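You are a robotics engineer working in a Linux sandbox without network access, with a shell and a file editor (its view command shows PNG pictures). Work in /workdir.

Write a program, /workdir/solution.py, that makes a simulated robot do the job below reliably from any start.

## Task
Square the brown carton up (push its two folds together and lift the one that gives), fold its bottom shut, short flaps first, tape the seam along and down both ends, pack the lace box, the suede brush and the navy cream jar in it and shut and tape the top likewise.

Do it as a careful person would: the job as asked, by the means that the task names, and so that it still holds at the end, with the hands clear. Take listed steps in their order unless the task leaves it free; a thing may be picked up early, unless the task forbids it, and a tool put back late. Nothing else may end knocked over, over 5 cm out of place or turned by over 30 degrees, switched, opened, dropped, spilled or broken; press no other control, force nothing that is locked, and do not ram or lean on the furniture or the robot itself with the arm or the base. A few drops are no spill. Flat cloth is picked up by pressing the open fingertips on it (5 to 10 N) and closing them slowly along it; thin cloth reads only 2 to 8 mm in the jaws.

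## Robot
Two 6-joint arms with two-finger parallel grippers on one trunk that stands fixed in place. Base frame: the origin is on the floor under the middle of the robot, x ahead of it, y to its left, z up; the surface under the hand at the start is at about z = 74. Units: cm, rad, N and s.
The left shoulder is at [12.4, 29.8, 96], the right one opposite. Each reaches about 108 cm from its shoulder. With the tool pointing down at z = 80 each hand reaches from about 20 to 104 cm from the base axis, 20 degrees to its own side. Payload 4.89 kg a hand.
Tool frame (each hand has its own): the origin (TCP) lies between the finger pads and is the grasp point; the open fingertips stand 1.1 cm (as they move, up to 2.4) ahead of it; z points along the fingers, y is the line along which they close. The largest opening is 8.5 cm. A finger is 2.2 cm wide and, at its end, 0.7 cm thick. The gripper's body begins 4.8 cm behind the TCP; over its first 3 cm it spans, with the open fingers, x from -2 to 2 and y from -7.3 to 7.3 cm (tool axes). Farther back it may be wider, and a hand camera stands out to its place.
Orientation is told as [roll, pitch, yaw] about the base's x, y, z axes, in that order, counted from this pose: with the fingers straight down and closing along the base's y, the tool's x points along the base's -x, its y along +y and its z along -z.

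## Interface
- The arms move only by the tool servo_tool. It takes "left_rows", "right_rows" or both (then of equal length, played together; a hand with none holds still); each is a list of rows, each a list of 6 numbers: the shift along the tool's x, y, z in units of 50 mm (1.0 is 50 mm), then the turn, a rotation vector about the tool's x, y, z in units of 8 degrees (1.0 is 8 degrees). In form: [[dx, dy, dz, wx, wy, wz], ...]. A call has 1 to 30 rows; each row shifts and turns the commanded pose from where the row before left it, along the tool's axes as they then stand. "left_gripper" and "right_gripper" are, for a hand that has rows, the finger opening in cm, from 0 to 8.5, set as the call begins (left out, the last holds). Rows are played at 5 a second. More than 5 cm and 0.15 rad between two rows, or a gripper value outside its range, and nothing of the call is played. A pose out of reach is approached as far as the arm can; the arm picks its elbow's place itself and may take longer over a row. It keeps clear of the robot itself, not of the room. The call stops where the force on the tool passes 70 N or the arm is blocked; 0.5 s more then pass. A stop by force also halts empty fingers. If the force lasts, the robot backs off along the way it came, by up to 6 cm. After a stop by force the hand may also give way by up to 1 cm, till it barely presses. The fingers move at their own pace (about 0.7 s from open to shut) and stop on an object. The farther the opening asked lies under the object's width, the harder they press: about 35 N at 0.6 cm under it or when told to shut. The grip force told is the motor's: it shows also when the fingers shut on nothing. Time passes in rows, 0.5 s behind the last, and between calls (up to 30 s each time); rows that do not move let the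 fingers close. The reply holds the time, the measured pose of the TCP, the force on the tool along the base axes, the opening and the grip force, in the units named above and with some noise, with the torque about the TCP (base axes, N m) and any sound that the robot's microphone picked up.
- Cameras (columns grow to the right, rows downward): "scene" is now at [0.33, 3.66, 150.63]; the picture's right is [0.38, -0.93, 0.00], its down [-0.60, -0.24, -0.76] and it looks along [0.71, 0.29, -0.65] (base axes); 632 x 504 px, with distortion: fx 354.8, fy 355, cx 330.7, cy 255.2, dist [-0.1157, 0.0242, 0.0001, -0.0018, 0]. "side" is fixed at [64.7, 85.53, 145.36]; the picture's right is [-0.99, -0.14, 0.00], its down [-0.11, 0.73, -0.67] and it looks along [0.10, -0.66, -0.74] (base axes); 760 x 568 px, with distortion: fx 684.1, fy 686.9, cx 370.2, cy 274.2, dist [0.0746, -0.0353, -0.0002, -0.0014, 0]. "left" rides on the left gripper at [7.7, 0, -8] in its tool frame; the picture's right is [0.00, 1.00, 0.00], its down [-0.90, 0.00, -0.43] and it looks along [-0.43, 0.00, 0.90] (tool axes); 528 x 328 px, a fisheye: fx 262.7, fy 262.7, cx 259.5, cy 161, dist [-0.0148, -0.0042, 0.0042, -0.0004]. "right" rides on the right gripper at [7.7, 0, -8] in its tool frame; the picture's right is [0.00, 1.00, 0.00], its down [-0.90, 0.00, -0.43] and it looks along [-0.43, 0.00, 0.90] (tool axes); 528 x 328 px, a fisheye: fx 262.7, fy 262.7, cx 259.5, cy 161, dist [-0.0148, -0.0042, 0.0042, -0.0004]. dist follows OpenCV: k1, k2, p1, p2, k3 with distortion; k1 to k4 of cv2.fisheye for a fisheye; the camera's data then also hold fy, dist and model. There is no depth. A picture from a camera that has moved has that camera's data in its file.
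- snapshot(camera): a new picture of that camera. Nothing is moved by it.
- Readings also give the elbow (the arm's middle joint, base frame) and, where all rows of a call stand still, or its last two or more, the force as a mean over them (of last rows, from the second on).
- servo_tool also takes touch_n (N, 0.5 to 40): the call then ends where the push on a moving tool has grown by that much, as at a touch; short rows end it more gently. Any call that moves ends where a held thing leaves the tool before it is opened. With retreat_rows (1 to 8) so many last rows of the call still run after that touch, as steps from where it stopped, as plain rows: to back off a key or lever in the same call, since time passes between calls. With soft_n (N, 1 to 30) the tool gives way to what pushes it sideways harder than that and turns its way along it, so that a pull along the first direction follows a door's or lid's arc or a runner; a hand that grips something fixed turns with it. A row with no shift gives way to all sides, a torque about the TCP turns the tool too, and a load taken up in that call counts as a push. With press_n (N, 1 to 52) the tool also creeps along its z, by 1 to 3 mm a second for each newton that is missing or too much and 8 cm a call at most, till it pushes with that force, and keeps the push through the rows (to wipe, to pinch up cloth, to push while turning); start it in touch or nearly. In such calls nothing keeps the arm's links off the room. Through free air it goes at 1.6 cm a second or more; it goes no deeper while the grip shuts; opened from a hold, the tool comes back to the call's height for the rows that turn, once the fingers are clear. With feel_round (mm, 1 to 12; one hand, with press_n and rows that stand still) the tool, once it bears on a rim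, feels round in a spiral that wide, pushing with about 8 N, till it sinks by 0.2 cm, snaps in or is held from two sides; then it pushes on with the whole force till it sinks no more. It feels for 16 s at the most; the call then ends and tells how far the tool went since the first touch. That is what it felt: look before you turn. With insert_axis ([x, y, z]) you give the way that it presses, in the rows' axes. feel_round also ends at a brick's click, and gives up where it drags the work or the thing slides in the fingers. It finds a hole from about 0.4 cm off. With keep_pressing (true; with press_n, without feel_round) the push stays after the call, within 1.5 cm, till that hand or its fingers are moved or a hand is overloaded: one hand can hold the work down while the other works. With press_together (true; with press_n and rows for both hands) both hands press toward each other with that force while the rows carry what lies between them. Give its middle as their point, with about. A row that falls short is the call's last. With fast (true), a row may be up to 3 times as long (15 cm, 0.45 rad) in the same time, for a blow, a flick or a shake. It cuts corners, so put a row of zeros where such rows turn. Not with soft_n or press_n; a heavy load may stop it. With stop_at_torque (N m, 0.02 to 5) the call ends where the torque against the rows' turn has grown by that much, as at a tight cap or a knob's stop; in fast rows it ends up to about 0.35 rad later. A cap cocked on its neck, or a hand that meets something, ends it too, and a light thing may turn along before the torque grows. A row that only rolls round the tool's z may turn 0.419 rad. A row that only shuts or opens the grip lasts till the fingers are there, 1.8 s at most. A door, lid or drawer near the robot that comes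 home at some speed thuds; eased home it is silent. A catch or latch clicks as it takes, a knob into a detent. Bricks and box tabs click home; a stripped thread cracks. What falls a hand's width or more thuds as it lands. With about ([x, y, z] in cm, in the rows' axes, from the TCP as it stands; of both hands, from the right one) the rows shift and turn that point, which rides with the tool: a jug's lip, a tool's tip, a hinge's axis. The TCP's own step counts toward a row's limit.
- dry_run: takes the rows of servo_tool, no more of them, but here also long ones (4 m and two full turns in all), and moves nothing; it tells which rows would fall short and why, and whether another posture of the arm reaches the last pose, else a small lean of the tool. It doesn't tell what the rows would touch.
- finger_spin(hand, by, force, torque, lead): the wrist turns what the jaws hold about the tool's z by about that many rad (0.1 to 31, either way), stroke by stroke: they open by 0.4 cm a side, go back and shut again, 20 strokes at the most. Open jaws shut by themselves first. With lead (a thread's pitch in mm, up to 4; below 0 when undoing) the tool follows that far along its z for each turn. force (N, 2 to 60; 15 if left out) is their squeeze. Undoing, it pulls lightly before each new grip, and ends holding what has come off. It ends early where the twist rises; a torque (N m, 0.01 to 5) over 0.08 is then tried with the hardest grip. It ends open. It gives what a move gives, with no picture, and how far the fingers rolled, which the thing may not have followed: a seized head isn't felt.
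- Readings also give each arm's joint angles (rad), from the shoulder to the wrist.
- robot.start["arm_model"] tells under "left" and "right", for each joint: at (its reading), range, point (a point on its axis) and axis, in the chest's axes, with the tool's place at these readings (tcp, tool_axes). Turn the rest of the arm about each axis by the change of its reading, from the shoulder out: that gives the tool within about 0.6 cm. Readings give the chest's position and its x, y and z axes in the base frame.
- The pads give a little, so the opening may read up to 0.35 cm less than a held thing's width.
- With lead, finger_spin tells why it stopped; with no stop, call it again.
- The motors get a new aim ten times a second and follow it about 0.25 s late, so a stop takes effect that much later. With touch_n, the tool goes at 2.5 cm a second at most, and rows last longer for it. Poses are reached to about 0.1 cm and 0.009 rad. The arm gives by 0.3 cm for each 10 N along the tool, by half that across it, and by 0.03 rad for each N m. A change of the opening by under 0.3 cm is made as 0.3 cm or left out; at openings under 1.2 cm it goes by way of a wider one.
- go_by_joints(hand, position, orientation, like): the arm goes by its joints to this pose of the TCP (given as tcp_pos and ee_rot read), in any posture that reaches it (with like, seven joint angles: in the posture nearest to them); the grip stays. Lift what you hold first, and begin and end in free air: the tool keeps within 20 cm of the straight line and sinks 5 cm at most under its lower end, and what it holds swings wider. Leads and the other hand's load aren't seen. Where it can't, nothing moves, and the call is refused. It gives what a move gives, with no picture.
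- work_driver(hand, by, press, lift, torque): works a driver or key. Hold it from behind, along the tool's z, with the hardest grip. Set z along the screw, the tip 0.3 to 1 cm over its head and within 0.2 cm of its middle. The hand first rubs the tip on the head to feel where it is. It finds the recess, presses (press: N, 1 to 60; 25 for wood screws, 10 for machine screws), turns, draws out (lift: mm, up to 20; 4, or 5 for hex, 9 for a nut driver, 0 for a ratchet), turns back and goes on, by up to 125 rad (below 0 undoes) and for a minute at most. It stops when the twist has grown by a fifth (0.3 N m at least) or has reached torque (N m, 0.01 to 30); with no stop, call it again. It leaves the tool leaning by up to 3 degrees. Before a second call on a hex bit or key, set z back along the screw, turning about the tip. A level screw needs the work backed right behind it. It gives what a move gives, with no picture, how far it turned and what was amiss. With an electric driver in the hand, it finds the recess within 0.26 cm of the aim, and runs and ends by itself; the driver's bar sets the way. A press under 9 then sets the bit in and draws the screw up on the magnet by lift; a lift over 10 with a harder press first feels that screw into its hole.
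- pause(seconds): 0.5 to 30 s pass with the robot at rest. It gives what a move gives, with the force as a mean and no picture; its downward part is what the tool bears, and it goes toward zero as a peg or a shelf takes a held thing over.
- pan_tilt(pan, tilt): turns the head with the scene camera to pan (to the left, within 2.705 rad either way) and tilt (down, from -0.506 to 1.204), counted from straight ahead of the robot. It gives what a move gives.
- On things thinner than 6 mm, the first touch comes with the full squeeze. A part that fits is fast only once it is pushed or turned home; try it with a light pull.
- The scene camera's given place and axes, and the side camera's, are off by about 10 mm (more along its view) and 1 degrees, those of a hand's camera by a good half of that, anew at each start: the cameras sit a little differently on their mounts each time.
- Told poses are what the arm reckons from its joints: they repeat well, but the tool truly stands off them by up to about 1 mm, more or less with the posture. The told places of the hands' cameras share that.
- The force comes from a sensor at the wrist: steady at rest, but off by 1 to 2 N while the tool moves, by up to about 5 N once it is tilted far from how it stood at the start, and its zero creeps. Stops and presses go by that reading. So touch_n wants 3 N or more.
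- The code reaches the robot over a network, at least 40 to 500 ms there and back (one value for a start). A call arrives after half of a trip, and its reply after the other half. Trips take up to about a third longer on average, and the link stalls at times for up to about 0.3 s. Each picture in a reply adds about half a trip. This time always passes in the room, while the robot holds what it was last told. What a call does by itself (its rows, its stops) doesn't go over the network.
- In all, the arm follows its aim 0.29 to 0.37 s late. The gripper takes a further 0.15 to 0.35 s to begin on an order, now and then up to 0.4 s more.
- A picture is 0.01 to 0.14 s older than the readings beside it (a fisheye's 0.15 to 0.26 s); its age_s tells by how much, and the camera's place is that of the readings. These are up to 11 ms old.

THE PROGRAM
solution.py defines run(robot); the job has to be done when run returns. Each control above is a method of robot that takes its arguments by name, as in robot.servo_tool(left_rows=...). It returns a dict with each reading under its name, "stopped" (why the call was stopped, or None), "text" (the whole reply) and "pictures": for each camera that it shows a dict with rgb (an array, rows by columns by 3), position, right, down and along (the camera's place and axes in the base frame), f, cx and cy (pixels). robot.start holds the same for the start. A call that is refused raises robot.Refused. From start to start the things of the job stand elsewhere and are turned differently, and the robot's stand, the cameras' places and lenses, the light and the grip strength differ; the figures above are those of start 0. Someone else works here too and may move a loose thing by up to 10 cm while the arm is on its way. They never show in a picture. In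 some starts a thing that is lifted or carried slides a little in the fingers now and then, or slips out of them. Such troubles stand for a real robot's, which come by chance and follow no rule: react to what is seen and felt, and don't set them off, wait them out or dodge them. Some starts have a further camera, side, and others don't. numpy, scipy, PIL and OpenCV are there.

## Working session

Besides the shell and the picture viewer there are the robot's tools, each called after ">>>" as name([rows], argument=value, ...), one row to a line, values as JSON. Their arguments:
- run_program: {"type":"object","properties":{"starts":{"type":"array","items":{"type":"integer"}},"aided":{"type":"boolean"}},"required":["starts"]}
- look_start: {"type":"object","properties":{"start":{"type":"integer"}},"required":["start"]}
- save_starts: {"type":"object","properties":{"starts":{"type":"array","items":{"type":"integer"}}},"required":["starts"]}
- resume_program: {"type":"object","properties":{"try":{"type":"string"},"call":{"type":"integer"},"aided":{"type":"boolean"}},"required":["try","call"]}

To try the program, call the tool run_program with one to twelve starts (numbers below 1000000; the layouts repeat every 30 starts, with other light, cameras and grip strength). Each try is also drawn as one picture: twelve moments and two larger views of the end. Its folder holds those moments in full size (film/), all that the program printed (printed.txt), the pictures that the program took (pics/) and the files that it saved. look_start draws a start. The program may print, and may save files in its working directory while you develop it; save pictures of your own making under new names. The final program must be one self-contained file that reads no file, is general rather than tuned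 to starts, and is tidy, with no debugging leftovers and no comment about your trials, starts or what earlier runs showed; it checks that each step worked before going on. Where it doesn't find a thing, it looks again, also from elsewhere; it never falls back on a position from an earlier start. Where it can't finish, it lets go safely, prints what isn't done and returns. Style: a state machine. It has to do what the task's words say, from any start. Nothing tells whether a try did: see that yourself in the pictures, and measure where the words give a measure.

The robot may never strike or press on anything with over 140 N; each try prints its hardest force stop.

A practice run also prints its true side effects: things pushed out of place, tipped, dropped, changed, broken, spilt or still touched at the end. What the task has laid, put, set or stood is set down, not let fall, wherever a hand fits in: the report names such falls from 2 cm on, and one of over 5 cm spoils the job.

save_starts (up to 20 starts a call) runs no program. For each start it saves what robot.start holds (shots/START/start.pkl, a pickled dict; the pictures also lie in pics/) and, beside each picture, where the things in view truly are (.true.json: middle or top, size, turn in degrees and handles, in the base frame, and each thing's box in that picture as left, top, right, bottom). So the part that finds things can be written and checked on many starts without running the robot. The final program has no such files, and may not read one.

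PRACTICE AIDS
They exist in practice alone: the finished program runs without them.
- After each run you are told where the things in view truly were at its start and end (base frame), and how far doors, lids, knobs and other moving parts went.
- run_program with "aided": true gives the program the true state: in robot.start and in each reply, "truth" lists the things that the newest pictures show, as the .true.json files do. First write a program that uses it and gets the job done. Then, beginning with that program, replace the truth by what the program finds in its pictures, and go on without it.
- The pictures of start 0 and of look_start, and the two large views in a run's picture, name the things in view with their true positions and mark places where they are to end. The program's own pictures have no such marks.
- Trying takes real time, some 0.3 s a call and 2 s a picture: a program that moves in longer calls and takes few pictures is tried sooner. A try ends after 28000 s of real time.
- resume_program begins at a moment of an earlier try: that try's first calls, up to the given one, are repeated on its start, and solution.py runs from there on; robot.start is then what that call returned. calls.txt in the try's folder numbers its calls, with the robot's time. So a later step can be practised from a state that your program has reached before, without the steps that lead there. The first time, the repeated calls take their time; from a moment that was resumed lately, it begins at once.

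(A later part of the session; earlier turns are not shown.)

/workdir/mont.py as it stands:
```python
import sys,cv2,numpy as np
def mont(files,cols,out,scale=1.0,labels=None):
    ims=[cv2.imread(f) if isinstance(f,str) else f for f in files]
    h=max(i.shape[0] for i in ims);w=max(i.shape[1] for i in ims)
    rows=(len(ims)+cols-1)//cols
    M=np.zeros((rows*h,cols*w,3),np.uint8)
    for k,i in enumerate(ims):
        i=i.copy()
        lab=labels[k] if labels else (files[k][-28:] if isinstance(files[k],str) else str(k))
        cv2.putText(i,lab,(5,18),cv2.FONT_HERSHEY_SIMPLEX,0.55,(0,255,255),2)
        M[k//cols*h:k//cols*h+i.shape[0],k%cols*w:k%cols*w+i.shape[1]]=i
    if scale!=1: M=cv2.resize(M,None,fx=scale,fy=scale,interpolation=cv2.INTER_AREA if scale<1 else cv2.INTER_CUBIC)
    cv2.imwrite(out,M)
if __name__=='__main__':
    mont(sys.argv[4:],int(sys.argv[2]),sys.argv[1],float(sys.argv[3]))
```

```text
truly, at the start (base frame, cm): lace box middle [93.4, 8.6, 75.3], turned 84.0 degrees; brown carton inside top [74.2, 33.6, 82.8], turned -99.0 degrees; suede brush middle [77.5, -2.1, 76.1], turned 83.0 degrees; navy cream jar middle [68.4, 1.2, 76.1], turned 136.0 degrees; brown carton left bottom flap middle [70.3, 37.8, 74.9], turned to 0.0 degrees (shut 90.0, open 0.0); brown carton front bottom flap middle [69.3, 34.4, 74.2], turned to 0.0 degrees (shut 90.0, open 0.0); brown carton left wall middle [79.1, 36.4, 74.9], turned to 2.0 degrees (shut 90.0, open 0.0); brown carton right bottom flap middle [66.5, 14.1, 74.5], turned to -0.0 degrees (shut 90.0, open 0.0); brown carton back bottom flap middle [66.6, 17.6, 75.2], turned to 0.0 degrees (shut 90.0, open 0.0); brown carton right wall middle [75.4, 12.7, 74.5], turned to 2.0 degrees (shut 90.0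, open 0.0); brown carton back wall middle [75.9, 16.2, 75.2], turned to 178.0 degrees (shut 90.0, open 0.0); brown carton left top flap middle [88.0, 35.0, 74.9], turned to 0.0 degrees (shut 90.0, open 0.0); polishing cloth middle [86.1, -20.9, 76.1], its own corners [[80.2, -13.9, 74.2], [78.0, -23.5, 74.2], [93.2, -21.1, 74.2], [91.5, -9.6, 74.3]], 30% lying open; red tape gun middle [87.4, 57.9, 76.9], turned 8.0 degrees; brown carton right top flap middle [84.2, 11.3, 74.5], turned to -0.0 degrees (shut 90.0, open 0.0); brown carton front top flap middle [87.9, 31.5, 74.2], turned to 0.0 degrees (shut 90.0, open 0.0)
truly, at the end (base frame, cm): brown carton middle [82.9, 27.8, 79.2], turned -88.0 degrees; lace box middle [76.3, 31.4, 76.0], turned -178.0 degrees; brown carton inside top [74.2, 27.4, 74.8], turned -88.0 degrees; suede brush middle [76.5, 25.6, 76.5], turned -178.0 degrees; navy cream jar middle [68.9, 29.0, 76.6], turned -117.0 degrees; brown carton left top flap middle [73.8, 35.6, 83.3], turned to 98.3 degrees (shut 90.0, open 0.0); brown carton back top flap middle [69.9, 27.7, 84.3], turned to 90.5 degrees (shut 90.0, open 0.0); brown carton left wall middle [73.7, 39.8, 79.2], turned to 91.6 degrees (shut 90.0, open 0.0); brown carton back wall middle [65.5, 27.6, 79.2], turned to 88.4 degrees (shut 90.0, open 0.0); brown cream jar middle [72.4, -48.6, 76.9], turned 0.0 degrees
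truly, parts that move: brown carton left bottom flap turns from 90 (shut) to 0 (open) degrees: 0 at the start, 0 to 166.4 on the way, 89.7 at the end; brown carton front bottom flap turns from 90 (shut) to 0 (open) degrees: 0 at the start, 0 to 90.5 on the way, 90 at the end; brown carton left wall turns from 90 (shut) to 0 (open) degrees: 2 at the start, 2 to 135 on the way, 91.6 at the end; brown carton right bottom flap turns from 90 (shut) to 0 (open) degrees: -0 at the start, -0 to 163.8 on the way, 89.7 at the end; brown carton back bottom flap turns from 90 (shut) to 0 (open) degrees: 0 at the start, 0 to 90.5 on the way, 90 at the end; brown carton right wall turns from 90 (shut) to 0 (open) degrees: 2 at the start, 2 to 135 on the way, 91.6 at the end; brown carton back wall turns from 90 (shut) to 0 (open) degrees: 178 at the start, 45 to 178 on the way, 88.4 at the end; brown carton left top flap turns from 90 (shut) to 0 (open) degrees: 0 at the start, 0 to 167.1 on the way, 98.3 at the end

start 136: the program ran to its end; ended at 929 s after 365 calls; force stops 0; side effects: none; picture: runs/062_start136/film.png
truly, at the start (base frame, cm): brown carton middle [72.7, 33.6, 74.2], turned -85.0 degrees; lace box middle [95.6, 11.2, 75.3], turned -142.0 degrees; brown carton inside top [68.3, 33.2, 82.8], turned -85.0 degrees; suede brush middle [80.8, -0.1, 76.0], turned 142.0 degrees; navy cream jar middle [67.1, 0.3, 76.1], turned -147.0 degrees; brown carton left bottom flap middle [63.5, 36.3, 74.9], turned to 0.0 degrees (shut 90.0, open 0.0); brown carton front bottom flap middle [63.4, 32.7, 74.2], turned to 0.0 degrees (shut 90.0, open 0.0); brown carton left wall middle [72.4, 37.1, 74.9], turned to 2.0 degrees (shut 90.0,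 open 0.0); brown carton left top flap middle [81.4, 37.9, 74.9], turned to 0.0 degrees (shut 90.0, open 0.0); brown carton back bottom flap middle [64.9, 15.8, 75.2], turned to 0.0 degrees (shut 90.0, open 0.0); brown carton front top flap middle [82.1, 34.4, 74.2], turned to 0.0 degrees (shut 90.0, open 0.0); brown carton right bottom flap middle [65.6, 12.4, 74.5], turned to -0.0 degrees (shut 90.0, open 0.0); brown carton back wall middle [74.3, 16.7, 75.2], turned to 178.0 degrees (shut 90.0, open 0.0); brown carton back top flap middle [83.6, 17.5, 75.2], turned to 0.0 degrees (shut 90.0, open 0.0)
truly, at the end (base frame, cm): brown carton middle [82.5, 27.4, 79.2], turned -88.0 degrees; lace box middle [76.0, 31.0, 76.0], turned -178.0 degrees; brown carton inside top [73.8, 27.0, 74.8], turned -88.0 degrees; suede brush middle [76.1, 25.3, 76.5], turned -178.0 degrees; navy cream jar middle [68.9, 28.6, 76.6], turned -118.0 degrees; brown carton left top flap middle [73.4, 35.2, 83.3], turned to 98.0 degrees (shut 90.0, open 0.0); brown carton left wall middle [73.3, 39.5, 79.2], turned to 91.7 degrees (shut 90.0, open 0.0); brown carton back top flap middle [69.4, 27.4, 84.3], turned to 90.4 degrees (shut 90.0, open 0.0); brown carton back wall middle [65.1, 27.2, 79.2], turned to 88.3 degrees (shut 90.0, open 0.0); brown cream jar middle [72.4, -48.6, 76.9], turned 0.0 degrees; brown carton left bottom flap middle [73.4, 35.2, 74.5], turned to 89.7 degrees (shut 90.0, open 0.0)
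truly, parts that move: brown carton left bottom flap turns from 90 (shut) to 0 (open) degrees: 0 at the start, 0 to 165.8 on the way, 89.7 at the end; brown carton front bottom flap turns from 90 (shut) to 0 (open) degrees: 0 at the start, -1.5 to 90.5 on the way, 90 at the end; brown carton left wall turns from 90 (shut) to 0 (open) degrees: 2 at the start, 2 to 135 on the way, 91.7 at the end; brown carton left top flap turns from 90 (shut) to 0 (open) degrees: 0 at the start, 0 to 167.7 on the way, 98 at the end; brown carton back bottom flap turns from 90 (shut) to 0 (open) degrees: 0 at the start, -1.5 to 90.5 on the way, 90 at the end; brown carton front top flap turns from 90 (shut) to 0 (open) degrees: 0 at the start, -1.8 to 90.5 on the way, 90.3 at the end; brown carton right bottom flap turns from 90 (shut) to 0 (open) degrees: -0 at the start, -0 to 164.4 on the way, 89.7 at the end; brown carton back wall turns from 90 (shut) to 0 (open) degrees: 178 at the start, 45 to 178 on the way, 88.3 at the end

start 137: the program ran to its end; ended at 931 s after 352 calls; force stops 0; side effects: none; picture: runs/062_start137/film.png
truly, at the start (base frame, cm): brown carton middle [77.4, 38.1, 74.2], turned -80.0 degrees; lace box middle [98.8, 7.7, 75.3], turned -13.0 degrees; brown carton inside top [73.0, 37.3, 82.8], turned -80.0 degrees; suede brush middle [82.0, 3.2, 76.0], turned -171.0 degrees; navy cream jar middle [64.8, 7.9, 76.1], turned -115.0 degrees; brown carton left bottom flap middle [67.9, 40.0, 74.9], turned to 0.0 degrees (shut 90.0, open 0.0); brown carton front bottom flap middle [68.2, 36.5, 74.2], turned to 0.0 degrees (shut 90.0, open 0.0); brown carton left wall middle [76.8, 41.6, 74.9], turned to 2.0 degrees (shut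 90.0, open 0.0); brown carton back bottom flap middle [71.1, 19.8, 75.2], turned to 0.0 degrees (shut 90.0, open 0.0); polishing cloth middle [81.1, -15.9, 76.1], its own corners [[75.2, -8.9, 74.2], [73.0, -18.5, 74.2], [88.2, -16.1, 74.2], [86.5, -4.6, 74.3]], 30% lying open; brown carton right bottom flap middle [72.1, 16.4, 74.5], turned to -0.0 degrees (shut 90.0, open 0.0)
truly, at the end (base frame, cm): brown carton middle [77.9, 32.1, 79.2], turned -88.0 degrees; lace box middle [71.4, 36.1, 76.0], turned 2.0 degrees; brown carton inside top [69.2, 31.8, 74.8], turned -88.0 degrees; suede brush middle [71.7, 30.0, 76.5], turned -179.0 degrees; navy cream jar middle [64.2, 33.5, 76.6], turned -86.0 degrees; brown carton left top flap middle [68.8, 40.0, 83.3], turned to 97.7 degrees (shut 90.0, open 0.0); brown carton back top flap middle [64.8, 32.2, 84.3], turned to 90.4 degrees (shut 90.0, open 0.0); brown carton left wall middle [68.8, 44.3, 79.2], turned to 91.7 degrees (shut 90.0, open 0.0); brown carton back wall middle [60.5, 32.1, 79.2], turned to 88.3 degrees (shut 90.0, open 0.0); brown cream jar middle [67.4, -43.6, 76.9], turned 0.0 degrees; brown carton front top flap middle [73.6, 32.0, 84.3], turned to 90.3 degrees (shut 90.0, open 0.0); brown carton left bottom flap middle [68.8, 40.0, 74.5], turned to 89.7 degrees (shut 90.0, open 0.0); brown carton back bottom flap middle [64.8, 32.2, 74.2], turned to 90.0 degrees (shut 90.0, open 0.0); brown carton right top flap middle [69.6, 24.2, 83.5], turned to 96.1 degrees (shut 90.0, open 0.0); black cream jar middle [75.2, -43.6, 76.9], turned 0.0 degrees; shine brush middle [71.2, -51.3, 76.8], turned 0.0 degrees
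truly, parts that move: brown carton left bottom flap turns from 90 (shut) to 0 (open) degrees: 0 at the start, 0 to 167.7 on the way, 89.7 at the end; brown carton front bottom flap turns from 90 (shut) to 0 (open) degrees: 0 at the start, -1.5 to 90.4 on the way, 90 at the end; brown carton left wall turns from 90 (shut) to 0 (open) degrees: 2 at the start, 2 to 135 on the way, 91.7 at the end; brown carton back bottom flap turns from 90 (shut) to 0 (open) degrees: 0 at the start, -1.3 to 90.5 on the way, 90 at the end; brown carton right bottom flap turns from 90 (shut) to 0 (open) degrees: -0 at the start, -0 to 163.8 on the way, 89.7 at the end; brown carton back wall turns from 90 (shut) to 0 (open) degrees: 178 at the start, 45 to 178 on the way, 88.3 at the end; brown carton back top flap turns from 90 (shut) to 0 (open) degrees: 0 at the start, 0 to 90.5 on the way, 90.4 at the end; brown carton front top flap turns from 90 (shut) to 0 (open) degrees: 0 at the start, -1.9 to 90.5 on the way, 90.3 at the end

start 138: the program ran to its end; ended at 948 s after 372 calls; force stops 0; side effects: none; picture: runs/062_start138/film.png
truly, at the start (base frame, cm): lace box middle [95.7, -2.3, 75.4], turned -25.0 degrees; brown carton inside top [77.9, 36.0, 82.8], turned -90.0 degrees; suede brush middle [79.3, -0.2, 76.0], turned -20.0 degrees; navy cream jar middle [66.6, 0.9, 76.1], turned -15.0 degrees; brown carton left bottom flap middle [73.3, 39.5, 74.9], turned to 0.0 degrees (shut 90.0, open 0.0); brown carton front bottom flap middle [72.9, 36.0, 74.2], turned to 0.0 degrees (shut 90.0, open 0.0); brown carton right bottom flap middle [73.3, 15.5, 74.5], turned to -0.0 degrees (shut 90.0, open 0.0); brown carton back bottom flap middle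 [72.9, 19.0, 75.2], turned to 0.0 degrees (shut 90.0, open 0.0)
truly, at the end (base frame, cm): brown carton middle [83.4, 27.5, 79.2], turned -88.0 degrees; lace box middle [77.5, 31.4, 76.0], turned -178.0 degrees; brown carton inside top [74.7, 27.2, 74.8], turned -88.0 degrees; suede brush middle [77.1, 25.4, 76.5], turned 1.0 degrees; navy cream jar middle [70.2, 28.8, 76.6], turned 101.0 degrees; brown carton left top flap middle [74.3, 35.3, 83.4], turned to 97.5 degrees (shut 90.0, open 0.0); brown carton back top flap middle [70.3, 27.5, 84.3], turned to 90.5 degrees (shut 90.0, open 0.0); brown carton left wall middle [74.3, 39.6, 79.2], turned to 91.3 degrees (shut 90.0, open 0.0); brown carton back wall middle [66.0, 27.4, 79.2], turned to 88.7 degrees (shut 90.0, open 0.0); brown cream jar middle [72.4, -48.6, 76.9], turned 0.0 degrees
truly, parts that move: brown carton left bottom flap turns from 90 (shut) to 0 (open) degrees: 0 at the start, 0 to 168.1 on the way, 89.7 at the end; brown carton front bottom flap turns from 90 (shut) to 0 (open) degrees: 0 at the start, -1.5 to 90.3 on the way, 90 at the end; brown carton right bottom flap turns from 90 (shut) to 0 (open) degrees: -0 at the start, -0 to 163.7 on the way, 89.7 at the end; brown carton back bottom flap turns from 90 (shut) to 0 (open) degrees: 0 at the start, -0.8 to 90.5 on the way, 90 at the end; brown carton right wall turns from 90 (shut) to 0 (open) degrees: 2 at the start, 2 to 135 on the way, 91.3 at the end; brown carton back wall turns from 90 (shut) to 0 (open) degrees: 178 at the start, 45 to 178 on the way, 88.7 at the end; brown carton right top flap turns from 90 (shut) to 0 (open) degrees: -0 at the start, -0 to 162.3 on the way, 95.5 at the end; brown carton back top flap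 turns from 90 (shut) to 0 (open) degrees: 0 at the start, -0.7 to 90.5 on the way, 90.5 at the end

start 139: the program ran to its end; ended at 1028 s after 352 calls; force stops 0; side effects: none; picture: runs/062_start139/film.png
truly, at the start (base frame, cm): brown carton middle [82.3, 36.0, 74.2], turned -90.0 degrees; lace box middle [96.0, -1.4, 75.4], turned 110.0 degrees; brown carton inside top [77.9, 36.0, 82.8], turned -90.0 degrees; suede brush middle [85.0, -0.1, 76.0], turned 164.0 degrees; navy cream jar middle [70.4, 1.9, 76.1], turned -117.0 degrees; brown carton left bottom flap middle [73.3, 39.5, 74.9], turned to 0.0 degrees (shut 90.0, open 0.0); brown carton front bottom flap middle [72.9, 36.0, 74.2], turned to 0.0 degrees (shut 90.0, open 0.0); brown carton left wall middle [82.3, 39.5, 74.9], turned to 2.0 degrees (shut 90.0, open 0.0); brown carton back bottom flap middle [72.9, 19.0, 75.2], turned to 0.0 degrees (shut 90.0, open 0.0); brown carton right bottom flap middle [73.3, 15.5, 74.5], turned to -0.0 degrees (shut 90.0, open 0.0); brown carton back wall middle [82.3, 19.0, 75.2], turned to 178.0 degrees (shut 90.0, open 0.0); brown carton left top flap middle [91.3, 39.5, 74.9], turned to 0.0 degrees (shut 90.0, open 0.0)
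truly, at the end (base frame, cm): brown carton middle [82.6, 27.6, 79.2], turned -88.0 degrees; lace box middle [76.0, 31.3, 76.0], turned 2.0 degrees; brown carton inside top [73.9, 27.3, 74.8], turned -88.0 degrees; suede brush middle [76.2, 25.4, 76.5], turned -179.0 degrees; navy cream jar middle [68.8, 29.0, 76.6], turned 46.0 degrees; brown carton left top flap middle [73.6, 35.4, 83.2], turned to 98.9 degrees (shut 90.0, open 0.0); brown carton back top flap middle [69.6, 27.6, 84.3], turned to 90.5 degrees (shut 90.0, open 0.0); brown carton left wall middle [73.5, 39.7, 79.2], turned to 91.6 degrees (shut 90.0, open 0.0); brown carton back wall middle [65.2, 27.5, 79.2], turned to 88.4 degrees (shut 90.0, open 0.0); brown cream jar middle [72.4, -48.6, 76.9], turned 0.0 degrees; brown carton left bottom flap middle [73.6, 35.4, 74.5], turned to 89.7 degrees (shut 90.0, open 0.0)
truly, parts that move: brown carton left bottom flap turns from 90 (shut) to 0 (open) degrees: 0 at the start, 0 to 165.8 on the way, 89.7 at the end; brown carton front bottom flap turns from 90 (shut) to 0 (open) degrees: 0 at the start, -1 to 90.5 on the way, 90 at the end; brown carton left wall turns from 90 (shut) to 0 (open) degrees: 2 at the start, 2 to 135 on the way, 91.6 at the end; brown carton back bottom flap turns from 90 (shut) to 0 (open) degrees: 0 at the start, -0.5 to 90.5 on the way, 90 at the end; brown carton right bottom flap turns from 90 (shut) to 0 (open) degrees: -0 at the start, -0 to 164.8 on the way, 89.7 at the end; brown carton back wall turns from 90 (shut) to 0 (open) degrees: 178 at the start, 45 to 178 on the way, 88.4 at the end; brown carton left top flap turns from 90 (shut) to 0 (open) degrees: 0 at the start, 0 to 167.5 on the way, 98.9 at the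 end; brown carton back top flap turns from 90 (shut) to 0 (open) degrees: 0 at the start, -0.2 to 90.5 on the way, 90.5 at the end

start 140: the program ran to its end; ended at 985 s after 389 calls; force stops 0; side effects: none; picture: runs/062_start140/film.png
truly, at the start (base frame, cm): lace box middle [96.7, -1.6, 75.4], turned 122.0 degrees; brown carton inside top [85.7, 41.2, 82.8], turned -116.0 degrees; suede brush middle [87.9, -1.5, 76.1], turned -98.0 degrees; navy cream jar middle [78.2, 7.7, 76.1], turned -66.0 degrees; brown carton left bottom flap middle [83.1, 46.3, 74.9], turned to 0.0 degrees (shut 90.0, open 0.0); brown carton front bottom flap middle [81.2, 43.4, 74.2], turned to 0.0 degrees (shut 90.0, open 0.0); brown carton back bottom flap middle [73.8, 28.1, 75.2], turned to 0.0 degrees (shut 90.0, open 0.0); brown carton right bottom flap middle [72.6, 24.8, 74.5], turned to -0.0 degrees (shut 90.0, open 0.0); polishing cloth middle [86.1, -20.9, 76.1], its own corners [[80.2, -13.9, 74.2], [78.0, -23.5, 74.2], [93.2, -21.1, 74.2], [91.5, -9.6, 74.3]], 30% lying open; brown carton left wall middle [91.2, 42.4, 74.9], turned to 2.0 degrees (shut 90.0, open 0.0); red tape gun middle [91.1, 61.2, 76.9], turned 2.0 degrees
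truly, at the end (base frame, cm): brown carton middle [82.7, 27.9, 79.2], turned -88.0 degrees; lace box middle [76.0, 31.6, 76.0], turned -179.0 degrees; brown carton inside top [74.0, 27.6, 74.8], turned -88.0 degrees; suede brush middle [76.5, 25.7, 76.5], turned 1.0 degrees; navy cream jar middle [68.7, 29.4, 76.6], turned 64.0 degrees; brown carton left top flap middle [73.7, 35.7, 83.3], turned to 98.6 degrees (shut 90.0, open 0.0); brown carton back top flap middle [69.7, 27.9, 84.3], turned to 90.5 degrees (shut 90.0, open 0.0); brown carton left wall middle [73.7, 40.0, 79.2], turned to 91.4 degrees (shut 90.0, open 0.0); brown carton back wall middle [65.3, 27.8, 79.2], turned to 88.6 degrees (shut 90.0, open 0.0); brown cream jar middle [72.4, -48.6, 76.9], turned 0.0 degrees; brown carton left bottom flap middle [73.7, 35.7, 74.5], turned to 89.7 degrees (shut 90.0, open 0.0)
truly, parts that move: brown carton left bottom flap turns from 90 (shut) to 0 (open) degrees: 0 at the start, 0 to 166.8 on the way, 89.7 at the end; brown carton front bottom flap turns from 90 (shut) to 0 (open) degrees: 0 at the start, -1.5 to 90.5 on the way, 90 at the end; brown carton back bottom flap turns from 90 (shut) to 0 (open) degrees: 0 at the start, -1.5 to 90.5 on the way, 90 at the end; brown carton right bottom flap turns from 90 (shut) to 0 (open) degrees: -0 at the start, -0 to 165.2 on the way, 89.7 at the end; brown carton left wall turns from 90 (shut) to 0 (open) degrees: 2 at the start, 2 to 135 on the way, 91.4 at the end; brown carton right wall turns from 90 (shut) to 0 (open) degrees: 2 at the start, 2 to 135 on the way, 91.4 at the end; brown carton back wall turns from 90 (shut) to 0 (open) degrees: 178 at the start, 45 to 178 on the way, 88.6 at the end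; brown carton right top flap turns from 90 (shut) to 0 (open) degrees: -0 at the start, -0 to 164.2 on the way, 96.4 at the end

start 141: the program ran to its end; ended at 1151 s after 427 calls; force stops 0; side effects: none; picture: runs/062_start141/film.png
truly, at the start (base frame, cm): brown carton middle [77.3, 41.0, 74.2], turned -90.0 degrees; lace box middle [95.9, 3.1, 75.4], turned -50.0 degrees; brown carton inside top [72.8, 41.0, 82.8], turned -90.0 degrees; suede brush middle [78.1, 2.8, 76.1], turned -172.0 degrees; navy cream jar middle [68.2, 6.4, 76.1], turned -90.0 degrees; brown carton right bottom flap middle [68.3, 20.5, 74.5], turned to -0.0 degrees (shut 90.0, open 0.0); brown carton front bottom flap middle [67.9, 41.0, 74.2], turned to 0.0 degrees (shut 90.0, open 0.0); brown carton left bottom flap middle [68.3, 44.5, 74.9], turned to 0.0 degrees (shut 90.0, open 0.0); brown carton back bottom flap middle [67.9, 24.0, 75.2], turned to 0.0 degrees (shut 90.0, open 0.0); polishing cloth middle [81.1, -15.8, 76.1], its own corners [[75.2, -8.8, 74.2], [73.0, -18.5, 74.2], [88.2, -16.0, 74.2], [86.5, -4.5, 74.3]], 30% lying open; brown carton back wall middle [77.3, 24.0, 75.2], turned to 178.0 degrees (shut 90.0, open 0.0); brown carton left wall middle [77.3, 44.5, 74.9], turned to 2.0 degrees (shut 90.0, open 0.0)
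truly, at the end (base frame, cm): brown carton middle [78.1, 32.1, 79.2], turned -88.0 degrees; lace box middle [71.8, 35.9, 76.0], turned 1.0 degrees; brown carton inside top [69.4, 31.8, 74.8], turned -88.0 degrees; suede brush middle [71.8, 29.9, 76.5], turned -179.0 degrees; navy cream jar middle [64.3, 33.5, 76.6], turned -27.0 degrees; brown carton left top flap middle [69.1, 40.0, 83.3], turned to 98.1 degrees (shut 90.0, open 0.0); brown carton back top flap middle [65.1, 32.2, 84.3], turned to 90.5 degrees (shut 90.0, open 0.0); brown carton left wall middle [69.1, 44.3, 79.2], turned to 91.6 degrees (shut 90.0, open 0.0); brown carton back wall middle [60.7, 32.1, 79.2], turned to 88.4 degrees (shut 90.0, open 0.0); brown cream jar middle [67.4, -43.6, 76.9], turned 0.0 degrees; brown carton front top flap middle [73.8, 31.9, 84.3], turned to 90.3 degrees (shut 90.0, open 0.0); brown carton left bottom flap middle [69.1, 39.9, 74.5], turned to 89.7 degrees (shut 90.0, open 0.0); brown carton back bottom flap middle [65.1, 32.2, 74.2], turned to 90.0 degrees (shut 90.0, open 0.0); black cream jar middle [75.2, -43.6, 76.9], turned 0.0 degrees; brown carton right top flap middle [69.8, 24.2, 83.4], turned to 96.3 degrees (shut 90.0, open 0.0); shine brush middle [71.2, -51.3, 76.8], turned 0.0 degrees
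truly, parts that move: brown carton right bottom flap turns from 90 (shut) to 0 (open) degrees: -0 at the start, -0 to 163.9 on the way, 89.7 at the end; brown carton front bottom flap turns from 90 (shut) to 0 (open) degrees: 0 at the start, -1.5 to 90.5 on the way, 90 at the end; brown carton left bottom flap turns from 90 (shut) to 0 (open) degrees: 0 at the start, 0 to 167.1 on the way, 89.7 at the end; brown carton back bottom flap turns from 90 (shut) to 0 (open) degrees: 0 at the start, -1.2 to 90.5 on the way, 90 at the end; brown carton back wall turns from 90 (shut) to 0 (open) degrees: 178 at the start, 45 to 178 on the way, 88.4 at the end; brown carton left wall turns from 90 (shut) to 0 (open) degrees: 2 at the start, 2 to 135 on the way, 91.6 at the end; brown carton back top flap turns from 90 (shut) to 0 (open) degrees: 0 at the start, 0 to 90.5 on the way, 90.5 at the end; brown carton front top flap turns from 90 (shut) to 0 (open) degrees: 0 at the start, -1.6 to 90.5 on the way, 90.3 at the end

start 142: the program ran to its end; ended at 1002 s after 399 calls; force stops 0; side effects: none; picture: runs/062_start142/film.png
truly, at the start (base frame, cm): lace box middle [78.3, 1.4, 75.3], turned 5.0 degrees; brown carton inside top [81.6, 36.0, 82.8], turned -104.0 degrees; suede brush middle [100.9, 5.3, 76.0], turned 84.0 degrees; navy cream jar middle [69.1, 3.4, 76.1], turned -155.0 degrees; brown carton left bottom flap middle [78.0, 40.6, 74.9], turned to 0.0 degrees (shut 90.0, open 0.0); brown carton front bottom flap middle [76.8, 37.3, 74.2], turned to 0.0 degrees (shut 90.0, open 0.0); brown carton back bottom flap middle [72.5, 20.8, 75.2], turned to 0.0 degrees (shut 90.0, open 0.0); brown carton left wall middle [86.8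, 38.3, 74.9], turned to 2.0 degrees (shut 90.0, open 0.0); brown carton right bottom flap middle [72.0, 17.3, 74.5], turned to -0.0 degrees (shut 90.0, open 0.0); brown carton back wall middle [81.6, 18.5, 75.2], turned to 178.0 degrees (shut 90.0, open 0.0); red tape gun middle [87.9, 58.7, 76.9], turned 12.0 degrees
truly, at the end (base frame, cm): brown carton middle [82.9, 27.4, 79.2], turned -88.0 degrees; lace box middle [76.5, 31.1, 76.0], turned 2.0 degrees; brown carton inside top [74.2, 27.1, 74.8], turned -88.0 degrees; suede brush middle [76.9, 25.3, 76.5], turned 1.0 degrees; navy cream jar middle [69.4, 28.7, 76.6], turned -38.0 degrees; brown carton left top flap middle [73.9, 35.2, 83.3], turned to 97.5 degrees (shut 90.0, open 0.0); brown carton back top flap middle [69.9, 27.4, 84.3], turned to 90.5 degrees (shut 90.0, open 0.0); brown carton left wall middle [73.9, 39.5, 79.2], turned to 91.3 degrees (shut 90.0, open 0.0); brown carton back wall middle [65.5, 27.3, 79.2], turned to 88.7 degrees (shut 90.0, open 0.0); brown cream jar middle [72.4, -48.6, 76.9], turned 0.0 degrees
truly, parts that move: brown carton left bottom flap turns from 90 (shut) to 0 (open) degrees: 0 at the start, 0 to 166 on the way, 89.7 at the end; brown carton front bottom flap turns from 90 (shut) to 0 (open) degrees: 0 at the start, -1 to 90.5 on the way, 90 at the end; brown carton back bottom flap turns from 90 (shut) to 0 (open) degrees: 0 at the start, -0.6 to 90.6 on the way, 90 at the end; brown carton left wall turns from 90 (shut) to 0 (open) degrees: 2 at the start, 2 to 135 on the way, 91.3 at the end; brown carton right bottom flap turns from 90 (shut) to 0 (open) degrees: -0 at the start, -0 to 165.2 on the way, 89.7 at the end; brown carton back wall turns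 from 90 (shut) to 0 (open) degrees: 178 at the start, 45 to 178 on the way, 88.7 at the end; brown carton back top flap turns from 90 (shut) to 0 (open) degrees: 0 at the start, -0.2 to 90.5 on the way, 90.5 at the end; brown carton front top flap turns from 90 (shut) to 0 (open) degrees: 0 at the start, -1.6 to 90.5 on the way, 90.4 at the end

start 143: the program ran to its end; ended at 1008 s after 365 calls; force stops 0; side effects: none; picture: runs/062_start143/film.png
truly, at the start (base frame, cm): brown carton middle [75.1, 38.8, 74.2], turned -85.0 degrees; lace box middle [97.8, 7.5, 75.3], turned -77.0 degrees; brown carton inside top [70.7, 38.4, 82.8], turned -85.0 degrees; suede brush middle [85.4, 7.5, 76.0], turned -180.0 degrees; navy cream jar middle [73.4, 6.9, 76.1], turned -18.0 degrees; brown carton left bottom flap middle [65.9, 41.5, 74.9], turned to 0.0 degrees (shut 90.0, open 0.0); brown carton front bottom flap middle [65.8, 38.0, 74.2], turned to 0.0 degrees (shut 90.0, open 0.0); brown carton left wall middle [74.8, 42.3, 74.9], turned to 2.0 degrees (shut 90.0, open 0.0); brown carton right bottom flap middle [67.8, 17.6, 74.5], turned to -0.0 degrees (shut 90.0, open 0.0); brown carton back bottom flap middle [67.1, 21.1, 75.2], turned to 0.0 degrees (shut 90.0, open 0.0); brown carton left top flap middle [83.8, 43.0, 74.9], turned to 0.0 degrees (shut 90.0, open 0.0); brown carton front top flap middle [84.5, 39.5, 74.2], turned to 0.0 degrees (shut 90.0, open 0.0); brown carton back wall middle [76.5, 21.8, 75.2], turned to 178.0 degrees (shut 90.0, open 0.0); polishing cloth middle [81.1, -15.9, 76.1], its own corners [[75.2, -8.9, 74.2], [73.0, -18.5, 74.2], [88.2, -16.1, 74.2], [86.5, -4.6, 74.3]], 30% lying open;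 red tape gun middle [91.1, 65.1, 76.9], turned 9.0 degrees
truly, at the end (base frame, cm): brown carton middle [77.8, 32.2, 79.2], turned -88.0 degrees; lace box middle [71.5, 35.8, 76.0], turned 2.0 degrees; brown carton inside top [69.2, 31.8, 74.8], turned -88.0 degrees; suede brush middle [71.6, 30.0, 76.5], turned -178.0 degrees; navy cream jar middle [64.1, 33.5, 76.6], turned 14.0 degrees; brown carton left top flap middle [68.8, 39.9, 83.3], turned to 98.6 degrees (shut 90.0, open 0.0); brown carton back top flap middle [64.8, 32.1, 84.3], turned to 90.5 degrees (shut 90.0, open 0.0); brown carton left wall middle [68.7, 44.2, 79.2], turned to 91.3 degrees (shut 90.0, open 0.0); brown carton back wall middle [60.5, 31.9, 79.2], turned to 88.7 degrees (shut 90.0, open 0.0); brown cream jar middle [67.4, -43.6, 76.9], turned 0.0 degrees; brown carton front top flap middle [73.5, 32.0, 84.3], turned to 90.4 degrees (shut 90.0, open 0.0); brown carton left bottom flap middle [68.8, 39.9, 74.5], turned to 89.7 degrees (shut 90.0, open 0.0); brown carton back bottom flap middle [64.8, 32.1, 74.2], turned to 90.0 degrees (shut 90.0, open 0.0); black cream jar middle [75.2, -43.6, 76.9], turned 0.0 degrees; shine brush middle [71.2, -51.3, 76.8], turned 0.0 degrees; brown carton right top flap middle [69.6, 24.1, 83.4], turned to 97.1 degrees (shut 90.0, open 0.0)
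truly, parts that move: brown carton left bottom flap turns from 90 (shut) to 0 (open) degrees: 0 at the start, 0 to 167.3 on the way, 89.7 at the end; brown carton front bottom flap turns from 90 (shut) to 0 (open) degrees: 0 at the start, -1.5 to 90.5 on the way, 90 at the end; brown carton left wall turns from 90 (shut) to 0 (open) degrees: 2 at the start, 2 to 135 on the way, 91.3 at the end; brown carton right bottom flap turns from 90 (shut) to 0 (open) degrees: -0 at the start, -0 to 165.2 on the way, 89.7 at the end; brown carton back bottom flap turns from 90 (shut) to 0 (open) degrees: 0 at the start, -1.5 to 90.6 on the way, 90 at the end; brown carton left top flap turns from 90 (shut) to 0 (open) degrees: 0 at the start, 0 to 167 on the way, 98.6 at the end; brown carton front top flap turns from 90 (shut) to 0 (open) degrees: 0 at the start, -2 to 90.5 on the way, 90.4 at the end; brown carton back wall turns from 90 (shut) to 0 (open) degrees: 178 at the start, 45 to 178 on the way, 88.7 at the end
```

```bash
cd /workdir; for r in runs/062_*; do echo "== $r: $(grep -v '^\[' $r/log.txt | cut -c1-150 | tr '\n' '|')"; done; grep -E "TROUBLE|LOOP|\{'[a-z]+[ 0-9]" tmp/mv3.txt | grep -v layout | cut -c1-200; wc -l tmp/mv3.txt; grep -E "PIC" runs/062_start132/trace.txt | grep jar | tail -2 | sed -E 's/ (b|f|l|r)(b|t)?[fw]-?[0-9]+//g' | cut -c1-220
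```

```text
== runs/062_start132: gather: the navy cream jar is not in the fingers|pack: the lace box has slipped out of the fingers|All done.|
== runs/062_start133: All done.|
== runs/062_start134: survey: the navy cream jar is not found|gather: the navy cream jar has slipped out of the fingers|pack: the lace box is not in the fingers|All done.|
== runs/062_start135: All done.|
== runs/062_start136: gather: the lace box has slipped out of the fingers|gather: the lace box is not in the fingers|All done.|
== runs/062_start137: All done.|
== runs/062_start138: All done.|
== runs/062_start139: All done.|
== runs/062_start140: All done.|
== runs/062_start141: pack: the lace box is no longer where it was|tape: the tape gun has turned in the fingers|tape: the tape gun has turned in the fingers|All done.|
== runs/062_start142: square: a hand meets something beside the folds|square: a hand meets something beside the folds|square: a hand meets something beside the folds|square: a hand meets something beside the folds|All done.|
== runs/062_start143: pack: the suede brush has slipped out of the fingers|All done.|
  9 box 45 (105,14) reljar(98,24) relush(76,-6) pulbox(96,17) relbox(94,38) 8s {'furn2 left': 0.0}
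  9 box 90 (98,17) reljar(98,26) relush(76,-6) relbox(94,38) 5s {'furn2 left': 0.0}
  9 box 270 (98,-3) reljar(98,24) relush(76,-6) pulbox(89,0) relbox(94,38) 7s {'furn2 left': 0.0}
  9 box 315 (105,-0) reljar(98,24) relush(76,-6) pulbox(96,3) relbox(94,38) 11s {'furn2 left': 0.0}
  9 jar 270 (74,-7) relush(94,38) pulbox(93,15) pulbox(92,21) pulbox(92,23) pulbox(93,26) pulbox(92,29) pulbox(92,27) pulbox(92,29) pulbox(92,27) pulbox(92,29) pulbox(92,27) pulbox(92,29) pulbox(92,27
  9 jar 315 (81,-4) relush(94,38) pulbox(93,15) pulbox(92,21) pulbox(92,23) pulbox(93,26) pulbox(92,29) pulbox(92,27) pulbox(92,29) pulbox(92,27) pulbox(92,29) pulbox(92,27) pulbox(92,29) pulbox(92,27
  7 box 90 (105,14) reljar(98,24) relush(76,-6) relbox(94,38) 9s {'furn2 left': 0.2}
  7 jar 270 (77,-7) relush(94,38) pulbox(95,8) pulbox(94,17) pulbox(92,27) pulbox(92,29) pulbox(92,27) pulbox(92,29) pulbox(92,27) pulbox(92,29) pulbox(92,27) pulbox(92,29) pulbox(92,27) pulbox(92,29)
  17 jar 270 (64,-8) relbox(87,12) 1s {'furn0 left': -1.5}
48 tmp/mv3.txt
394 look:886>picture:867>picture:365 PIC left -0 box(76.8,31.5,76.0)2/0 inside(74.1,27.6,74.8)-88/ brush(76.5,25.6,76.5)1/8 jar(69.2,29.2,76.6)99/5
398 look:886>picture:867>picture:365 PIC right -0 box(76.8,31.5,76.0)2/0 inside(74.1,27.6,74.8)-88/ brush(76.5,25.6,76.5)1/8 jar(69.2,29.2,76.6)99/5
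```

```bash
cd /workdir && grep -n -E "square|gather" runs/062_start142/log.txt | cut -c1-70; grep -E "square:1[0-9]+ [0-9]+ .*STOP|^[0-9]+ t[0-9]+ square" runs/062_start142/trace.txt | cut -c1-220 | head -12; grep PIC runs/062_start142/trace.txt | sed -E 's/ (b|f|l|r)(b|t)?[fw]-?[0-9]+//g' | awk '$1>60 && $1<115' | cut -c1-220 | tail -5
```

```text
4:[36 t96 cpu18] gather flat (69.5,30.1,-1.5) bbf0 btf0 bw178 fbf0 ftf
5:[49 t128 cpu20] gather flat (69.5,30.1,-1.5) bbf0 btf0 bw178 fbf0 ft
6:[64 t154 cpu25] gather flat (69.5,30.1,-1.5) bbf0 btf0 bw178 fbf0 ft
7:[78 t189 cpu27] gather flat (69.5,30.1,-1.5) bbf0 btf0 bw178 fbf0 ft
8:[78 t189 cpu27] square flat (69.5,30.1,-1.5) bbf0 btf0 bw178 fbf0 ft
9:square: a hand meets something beside the folds
10:[85 t209 cpu28] gather flat (69.5,30.1,-1.5) bbf0 btf0 bw178 fbf0 f
11:[85 t209 cpu28] square flat (69.5,30.1,-1.5) bbf0 btf0 bw178 fbf0 f
12:square: a hand meets something beside the folds
13:[92 t228 cpu29] gather flat (69.7,29.9,-1.4) bbf0 btf0 bw178 fbf0 f
14:[92 t228 cpu29] square flat (69.7,29.9,-1.4) bbf0 btf0 bw178 fbf0 f
15:square: a hand meets something beside the folds
16:[99 t247 cpu29] gather flat (69.6,29.9,-1.5) bbf0 btf0 bw178 fbf0 f
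17:[99 t247 cpu29] square flat (69.6,29.9,-1.5) bbf0 btf0 bw178 fbf0 f
18:square: a hand meets something beside the folds
19:[106 t266 cpu30] gather flat (69.7,29.9,-1.6) bbf0 btf0 bw178 fbf0 
20:[106 t266 cpu30] square flat (69.7,29.9,-1.6) bbf0 btf0 bw178 fbf0 
21:[122 t309 cpu31] square squared (69.7,27.6,0.0) bbf0 btf0 bw98 fbf0
22:[124 t312 cpu32] stand squared (70.1,24.5,1.3) bbf0 btf0 bw98 fbf0 
81 t198 square:1252>travel:361 17 L(70.0,52.5,83.2) F(-0.5,-0.7,0.7) o6.0 
82 t201 square:1253>travel:361 16 R(69.0,12.2,84.8) F(-1.1,-0.1,1.4) o8.5 
83 t204 square:1254 2 L(70.1,52.4,79.1) F(-1.2,-2.0,2.2) o6.2 R(68.9,12.1,80.2) F(-0.6,0.4,1.3) o8.5 STOP stopped in row 2 (left hand): the force on the tool changed by as much
88 t216 square:1252>travel:361 12 L(70.2,52.2,83.1) F(0.3,-0.4,-0.1) o6.0 
89 t220 square:1253>travel:361 16 R(69.2,11.9,84.8) F(-0.4,0.2,1.1) o8.5 
90 t223 square:1254 2 L(70.3,52.2,79.2) F(-0.7,-1.8,1.9) o6.2 R(69.2,11.9,80.1) F(-0.6,0.6,1.1) o8.5 STOP stopped in row 2 (left hand): the force on the tool changed by as much
95 t235 square:1252>travel:361 12 L(70.1,52.2,83.0) F(-0.8,-1.2,0.5) o6.0 
96 t239 square:1253>travel:361 16 R(69.1,12.0,85.0) F(-0.6,0.4,1.3) o8.5 
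97 t242 square:1254 2 L(70.3,52.2,79.2) F(-1.1,-2.3,2.3) o6.2 R(69.2,12.0,80.2) F(-0.9,0.4,1.3) o8.5 STOP stopped in row 2 (left hand): the force on the tool changed by as much
102 t254 square:1252>travel:361 12 L(70.2,52.2,83.0) F(-0.4,-1.1,-0.6) o6.0 
103 t258 square:1253>travel:361 16 R(69.1,11.9,84.5) F(-0.4,0.2,1.2) o8.5 
104 t261 square:1254 2 L(70.4,52.2,79.2) F(-0.6,-1.9,1.9) o6.2 R(69.2,11.9,80.2) F(-1.0,0.8,0.7) o8.5 STOP stopped in row 2 (left hand): the force on the tool changed by as much
80 look:886>picture:867>picture:365 PIC left box(78.3,1.4,75.3)5/0 inside(65.3,38.7,82.8)-92/ brush(91.6,14.0,76.0)-179/0 jar(88.9,4.0,76.1)-141/0 gun(87.9,58.7,76.9)12/0
87 look:886>picture:867>picture:365 PIC left box(78.3,1.4,75.3)5/0 inside(65.3,38.7,82.8)-92/ brush(91.6,14.0,76.0)-179/0 jar(88.9,4.0,76.1)-141/0
94 look:886>picture:867>picture:365 PIC left box(78.3,1.4,75.3)5/0 inside(65.3,38.7,82.8)-92/ brush(91.6,14.0,76.0)-179/0 jar(88.9,4.0,76.1)-141/0
101 look:886>picture:867>picture:365 PIC left box(78.3,1.4,75.3)5/0 inside(65.3,38.7,82.8)-92/ brush(91.6,14.0,76.0)-179/0 jar(88.9,4.0,76.1)-141/0
108 look:886>picture:867>picture:365 PIC left box(78.3,1.4,75.3)5/0 inside(65.3,38.7,82.8)-92/ brush(91.6,14.0,76.0)-179/0 jar(88.9,4.0,76.1)-141/0
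```

```bash
cd /workdir && grep -E "watch_gun.*PIC|grasp_gun.*PIC|turned in" runs/062_start141/trace.txt | sed -E 's/ (b|f|l|r)(b|t)?[fw]-?[0-9]+//g; s/box.*gun\(/gun(/' | cut -c1-150; grep -E "grasp_gun.*grip" runs/062_start141/trace.txt | cut -c1-140; head -8 runs/062_start134/log.txt | cut -c1-90; cat dv.py | head -40
```

```text
121 grasp_gun:1438>picture:867>picture:365 PIC left gun(82.2,62.4,76.9)10/0
125 grasp_gun:1450>picture:867>picture:365 PIC left gun(82.2,62.4,77.2)10/1
129 watch_gun:1455>picture:867>picture:365 PIC left gun(75.7,53.7,113.0)-86/90
134 watch_gun:1455>picture:867>picture:365 PIC left gun(71.8,7.6,99.0)93/90
171 watch_gun:1455>picture:867>picture:365 PIC left gun(82.1,62.1,83.8)10/0
308 grasp_gun:1438>picture:867>picture:365 PIC left box(71.8,35.9,76.0)1/0 inside(69.4,31.8,74.8)-88/ brush(71.8,29.8,76.5)-179/8 jar(64.3,33.6,76.6)-
312 grasp_gun:1450>picture:867>picture:365 PIC left gun(82.2,62.3,77.2)10/1
316 watch_gun:1455>picture:867>picture:365 PIC left gun(78.1,53.2,104.8)-77/94
## tape: the tape gun has turned in the fingers
319 watch_gun:1455>picture:867>picture:365 PIC left gun(82.4,62.4,83.6)10/2
334 grasp_gun:1438>picture:867>picture:365 PIC left box(71.8,35.9,76.0)1/0 inside(69.4,31.8,74.8)-88/ brush(71.8,29.8,76.5)-179/8 jar(64.3,33.6,76.6)-
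338 grasp_gun:1450>picture:867>picture:365 PIC left gun(82.5,62.1,77.2)9/1
342 watch_gun:1455>picture:867>picture:365 PIC left gun(80.4,53.2,104.6)-70/98
## tape: the tape gun has turned in the fingers
345 watch_gun:1455>picture:867>picture:365 PIC left gun(83.1,62.0,83.1)9/2
360 grasp_gun:1438>picture:867>picture:365 PIC left box(71.8,35.9,76.0)1/0 inside(69.4,31.8,74.8)-88/ brush(71.8,29.8,76.5)-179/8 jar(64.3,33.5,76.6)-
364 grasp_gun:1450>picture:867>picture:365 PIC left gun(83.5,62.0,77.2)9/1
368 watch_gun:1455>picture:867>picture:365 PIC left gun(76.1,52.9,104.8)-89/89
373 watch_gun:1455>picture:867>picture:365 PIC left gun(70.2,6.9,90.7)91/90
411 watch_gun:1455>picture:867>picture:365 PIC left gun(83.5,61.9,83.2)8/3
123 t350 take_gun:1470>grasp_gun:1443>grip:256 1 L(74.2,59.1,77.0) F(0.8,-0.1,-0.6) o2.2 R(69.6,32.1,94.8) F(-2.1,-3.0,10.4) o0.0 
310 t856 take_gun:1470>grasp_gun:1443>grip:256 1 L(74.0,59.1,77.0) F(2.6,0.1,2.0) o2.2 R(70.1,32.5,86.4) F(-0.8,-2.3,11.9) o0.0 
336 t919 take_gun:1470>grasp_gun:1443>grip:256 1 L(74.5,59.0,76.9) F(1.3,1.2,-0.5) o2.2 R(70.2,32.5,86.4) F(-1.2,-3.3,10.6) o0.0 
362 t985 take_gun:1470>grasp_gun:1443>grip:256 1 L(75.5,59.0,76.9) F(1.5,0.6,-0.4) o2.2 R(70.2,32.5,86.3) F(0.2,-2.9,10.3) o0.0 
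[0 t0 cpu1] survey None  
survey: the navy cream jar is not found
[32 t84 cpu16] survey flat (71.4,32.8,1.9) bbf0 btf0 bw178 fbf0 ftf0 lbf0 ltf0 lw2 rbf-0 r
[49 t128 cpu30] align flat (71.4,32.8,1.7) bbf0 btf0 bw178 fbf0 ftf0 lbf0 ltf0 lw2 rbf-0 r
[65 t176 cpu31] align flat (63.2,35.0,0.0) bbf0 btf0 bw178 fbf0 ftf0 lbf0 ltf0 lw2 rbf-0 r
[67 t179 cpu32] gather flat (63.4,35.1,0.8) bbf0 btf0 bw178 fbf0 ftf0 lbf0 ltf0 lw2 rbf-0 
gather: the navy cream jar has slipped out of the fingers
[75 t197 cpu34] gather flat (63.4,35.1,0.8) bbf0 btf0 bw178 fbf0 ftf0 lbf0 ltf0 lw2 rbf-0 
# offline vision helpers
import glob,pickle,sys,time
for f in ('a_geometry','b_robot','c_vision','d_things'): exec(open(f'/workdir/src/{f}.py').read())
np.set_printoptions(precision=2,suppress=True,linewidth=170)
from mont import mont as _mont
def mont(ims,cols,out="/workdir/tmp/m1.png",scale=1.0,labels=None): _mont(ims,cols,out,scale,labels)
def raw(run):
    f=open(run+'/shots.pkl','rb'); out=[]
    while True:
        try: x=pickle.load(f)
        except EOFError: return out
        out+=x if isinstance(x,list) else [x]
def shots(run):
    V=[];T={}
    for s in raw(run):
        if s['hand'] not in SIDE: continue
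        p=dict(s['pic']); p['rgb']=cv2.imdecode(p['rgb'],1)
        v=View(p,s['hand'],(np.array(s['p']),Rotation.from_euler('xyz',s['rot']).as_matrix()@DOWN),s['o']); v.rgb=p['rgb']; v.n=s['n']; v.state=s.get('state'); v.who=s.get('who')
        v.truth={t['name']:t for t in s['truth'] or []}; T.update(v.truth); V.append(v)
    return V,T
def flat_truth(T):
    t=T['brown carton inside']; a=t['yaw']+90
    return np.r_[(np.array(t['top'])+rot(EZ,a)@vec(4.45,-8.5,0))[:2],a]
def draw(v,shape,fit,img=None,col=(0,255,0)):
    img=np.ascontiguousarray(v.rgb[...,::-1]) if img is None else img
    for o in shape:
        (p,),_=silhouette(o,np.array([fit[:3]]),v); _,seen,found=edges(v,o,np.array(fit[:3]),0.5)
        for q,s,f in zip(v.project(p),seen,found): cv2.circle(img,(int(q[0]),int(q[1])),2,col if f else (0,0,255) if s else (255,0,0),-1)
    return img
def like(v,t): return cv2.cvtColor((v.likeness(t)*255*(0.5+0.5*v.seen)).astype(np.uint8),cv2.COLOR_GRAY2BGR)
def mounts(run):
    if not glob.glob(run+'/job_*.pkl'): run='/workdir/runs/040_start7'
    f=sorted(glob.glob(run+'/job_*.pkl'),key=lambda f:int(f.split('_')[-1][:-4]))[-1]
    return pickle.load(open(f,'rb'))[1]['mounts']
def views(run):
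    run=sorted(glob.glob('/workdir/runs/'+run+'*'))[-1]; V,T=shots(run); M=mounts(run)
    return {v.n:v.mounted(M[v.hand]) for v in V}
```

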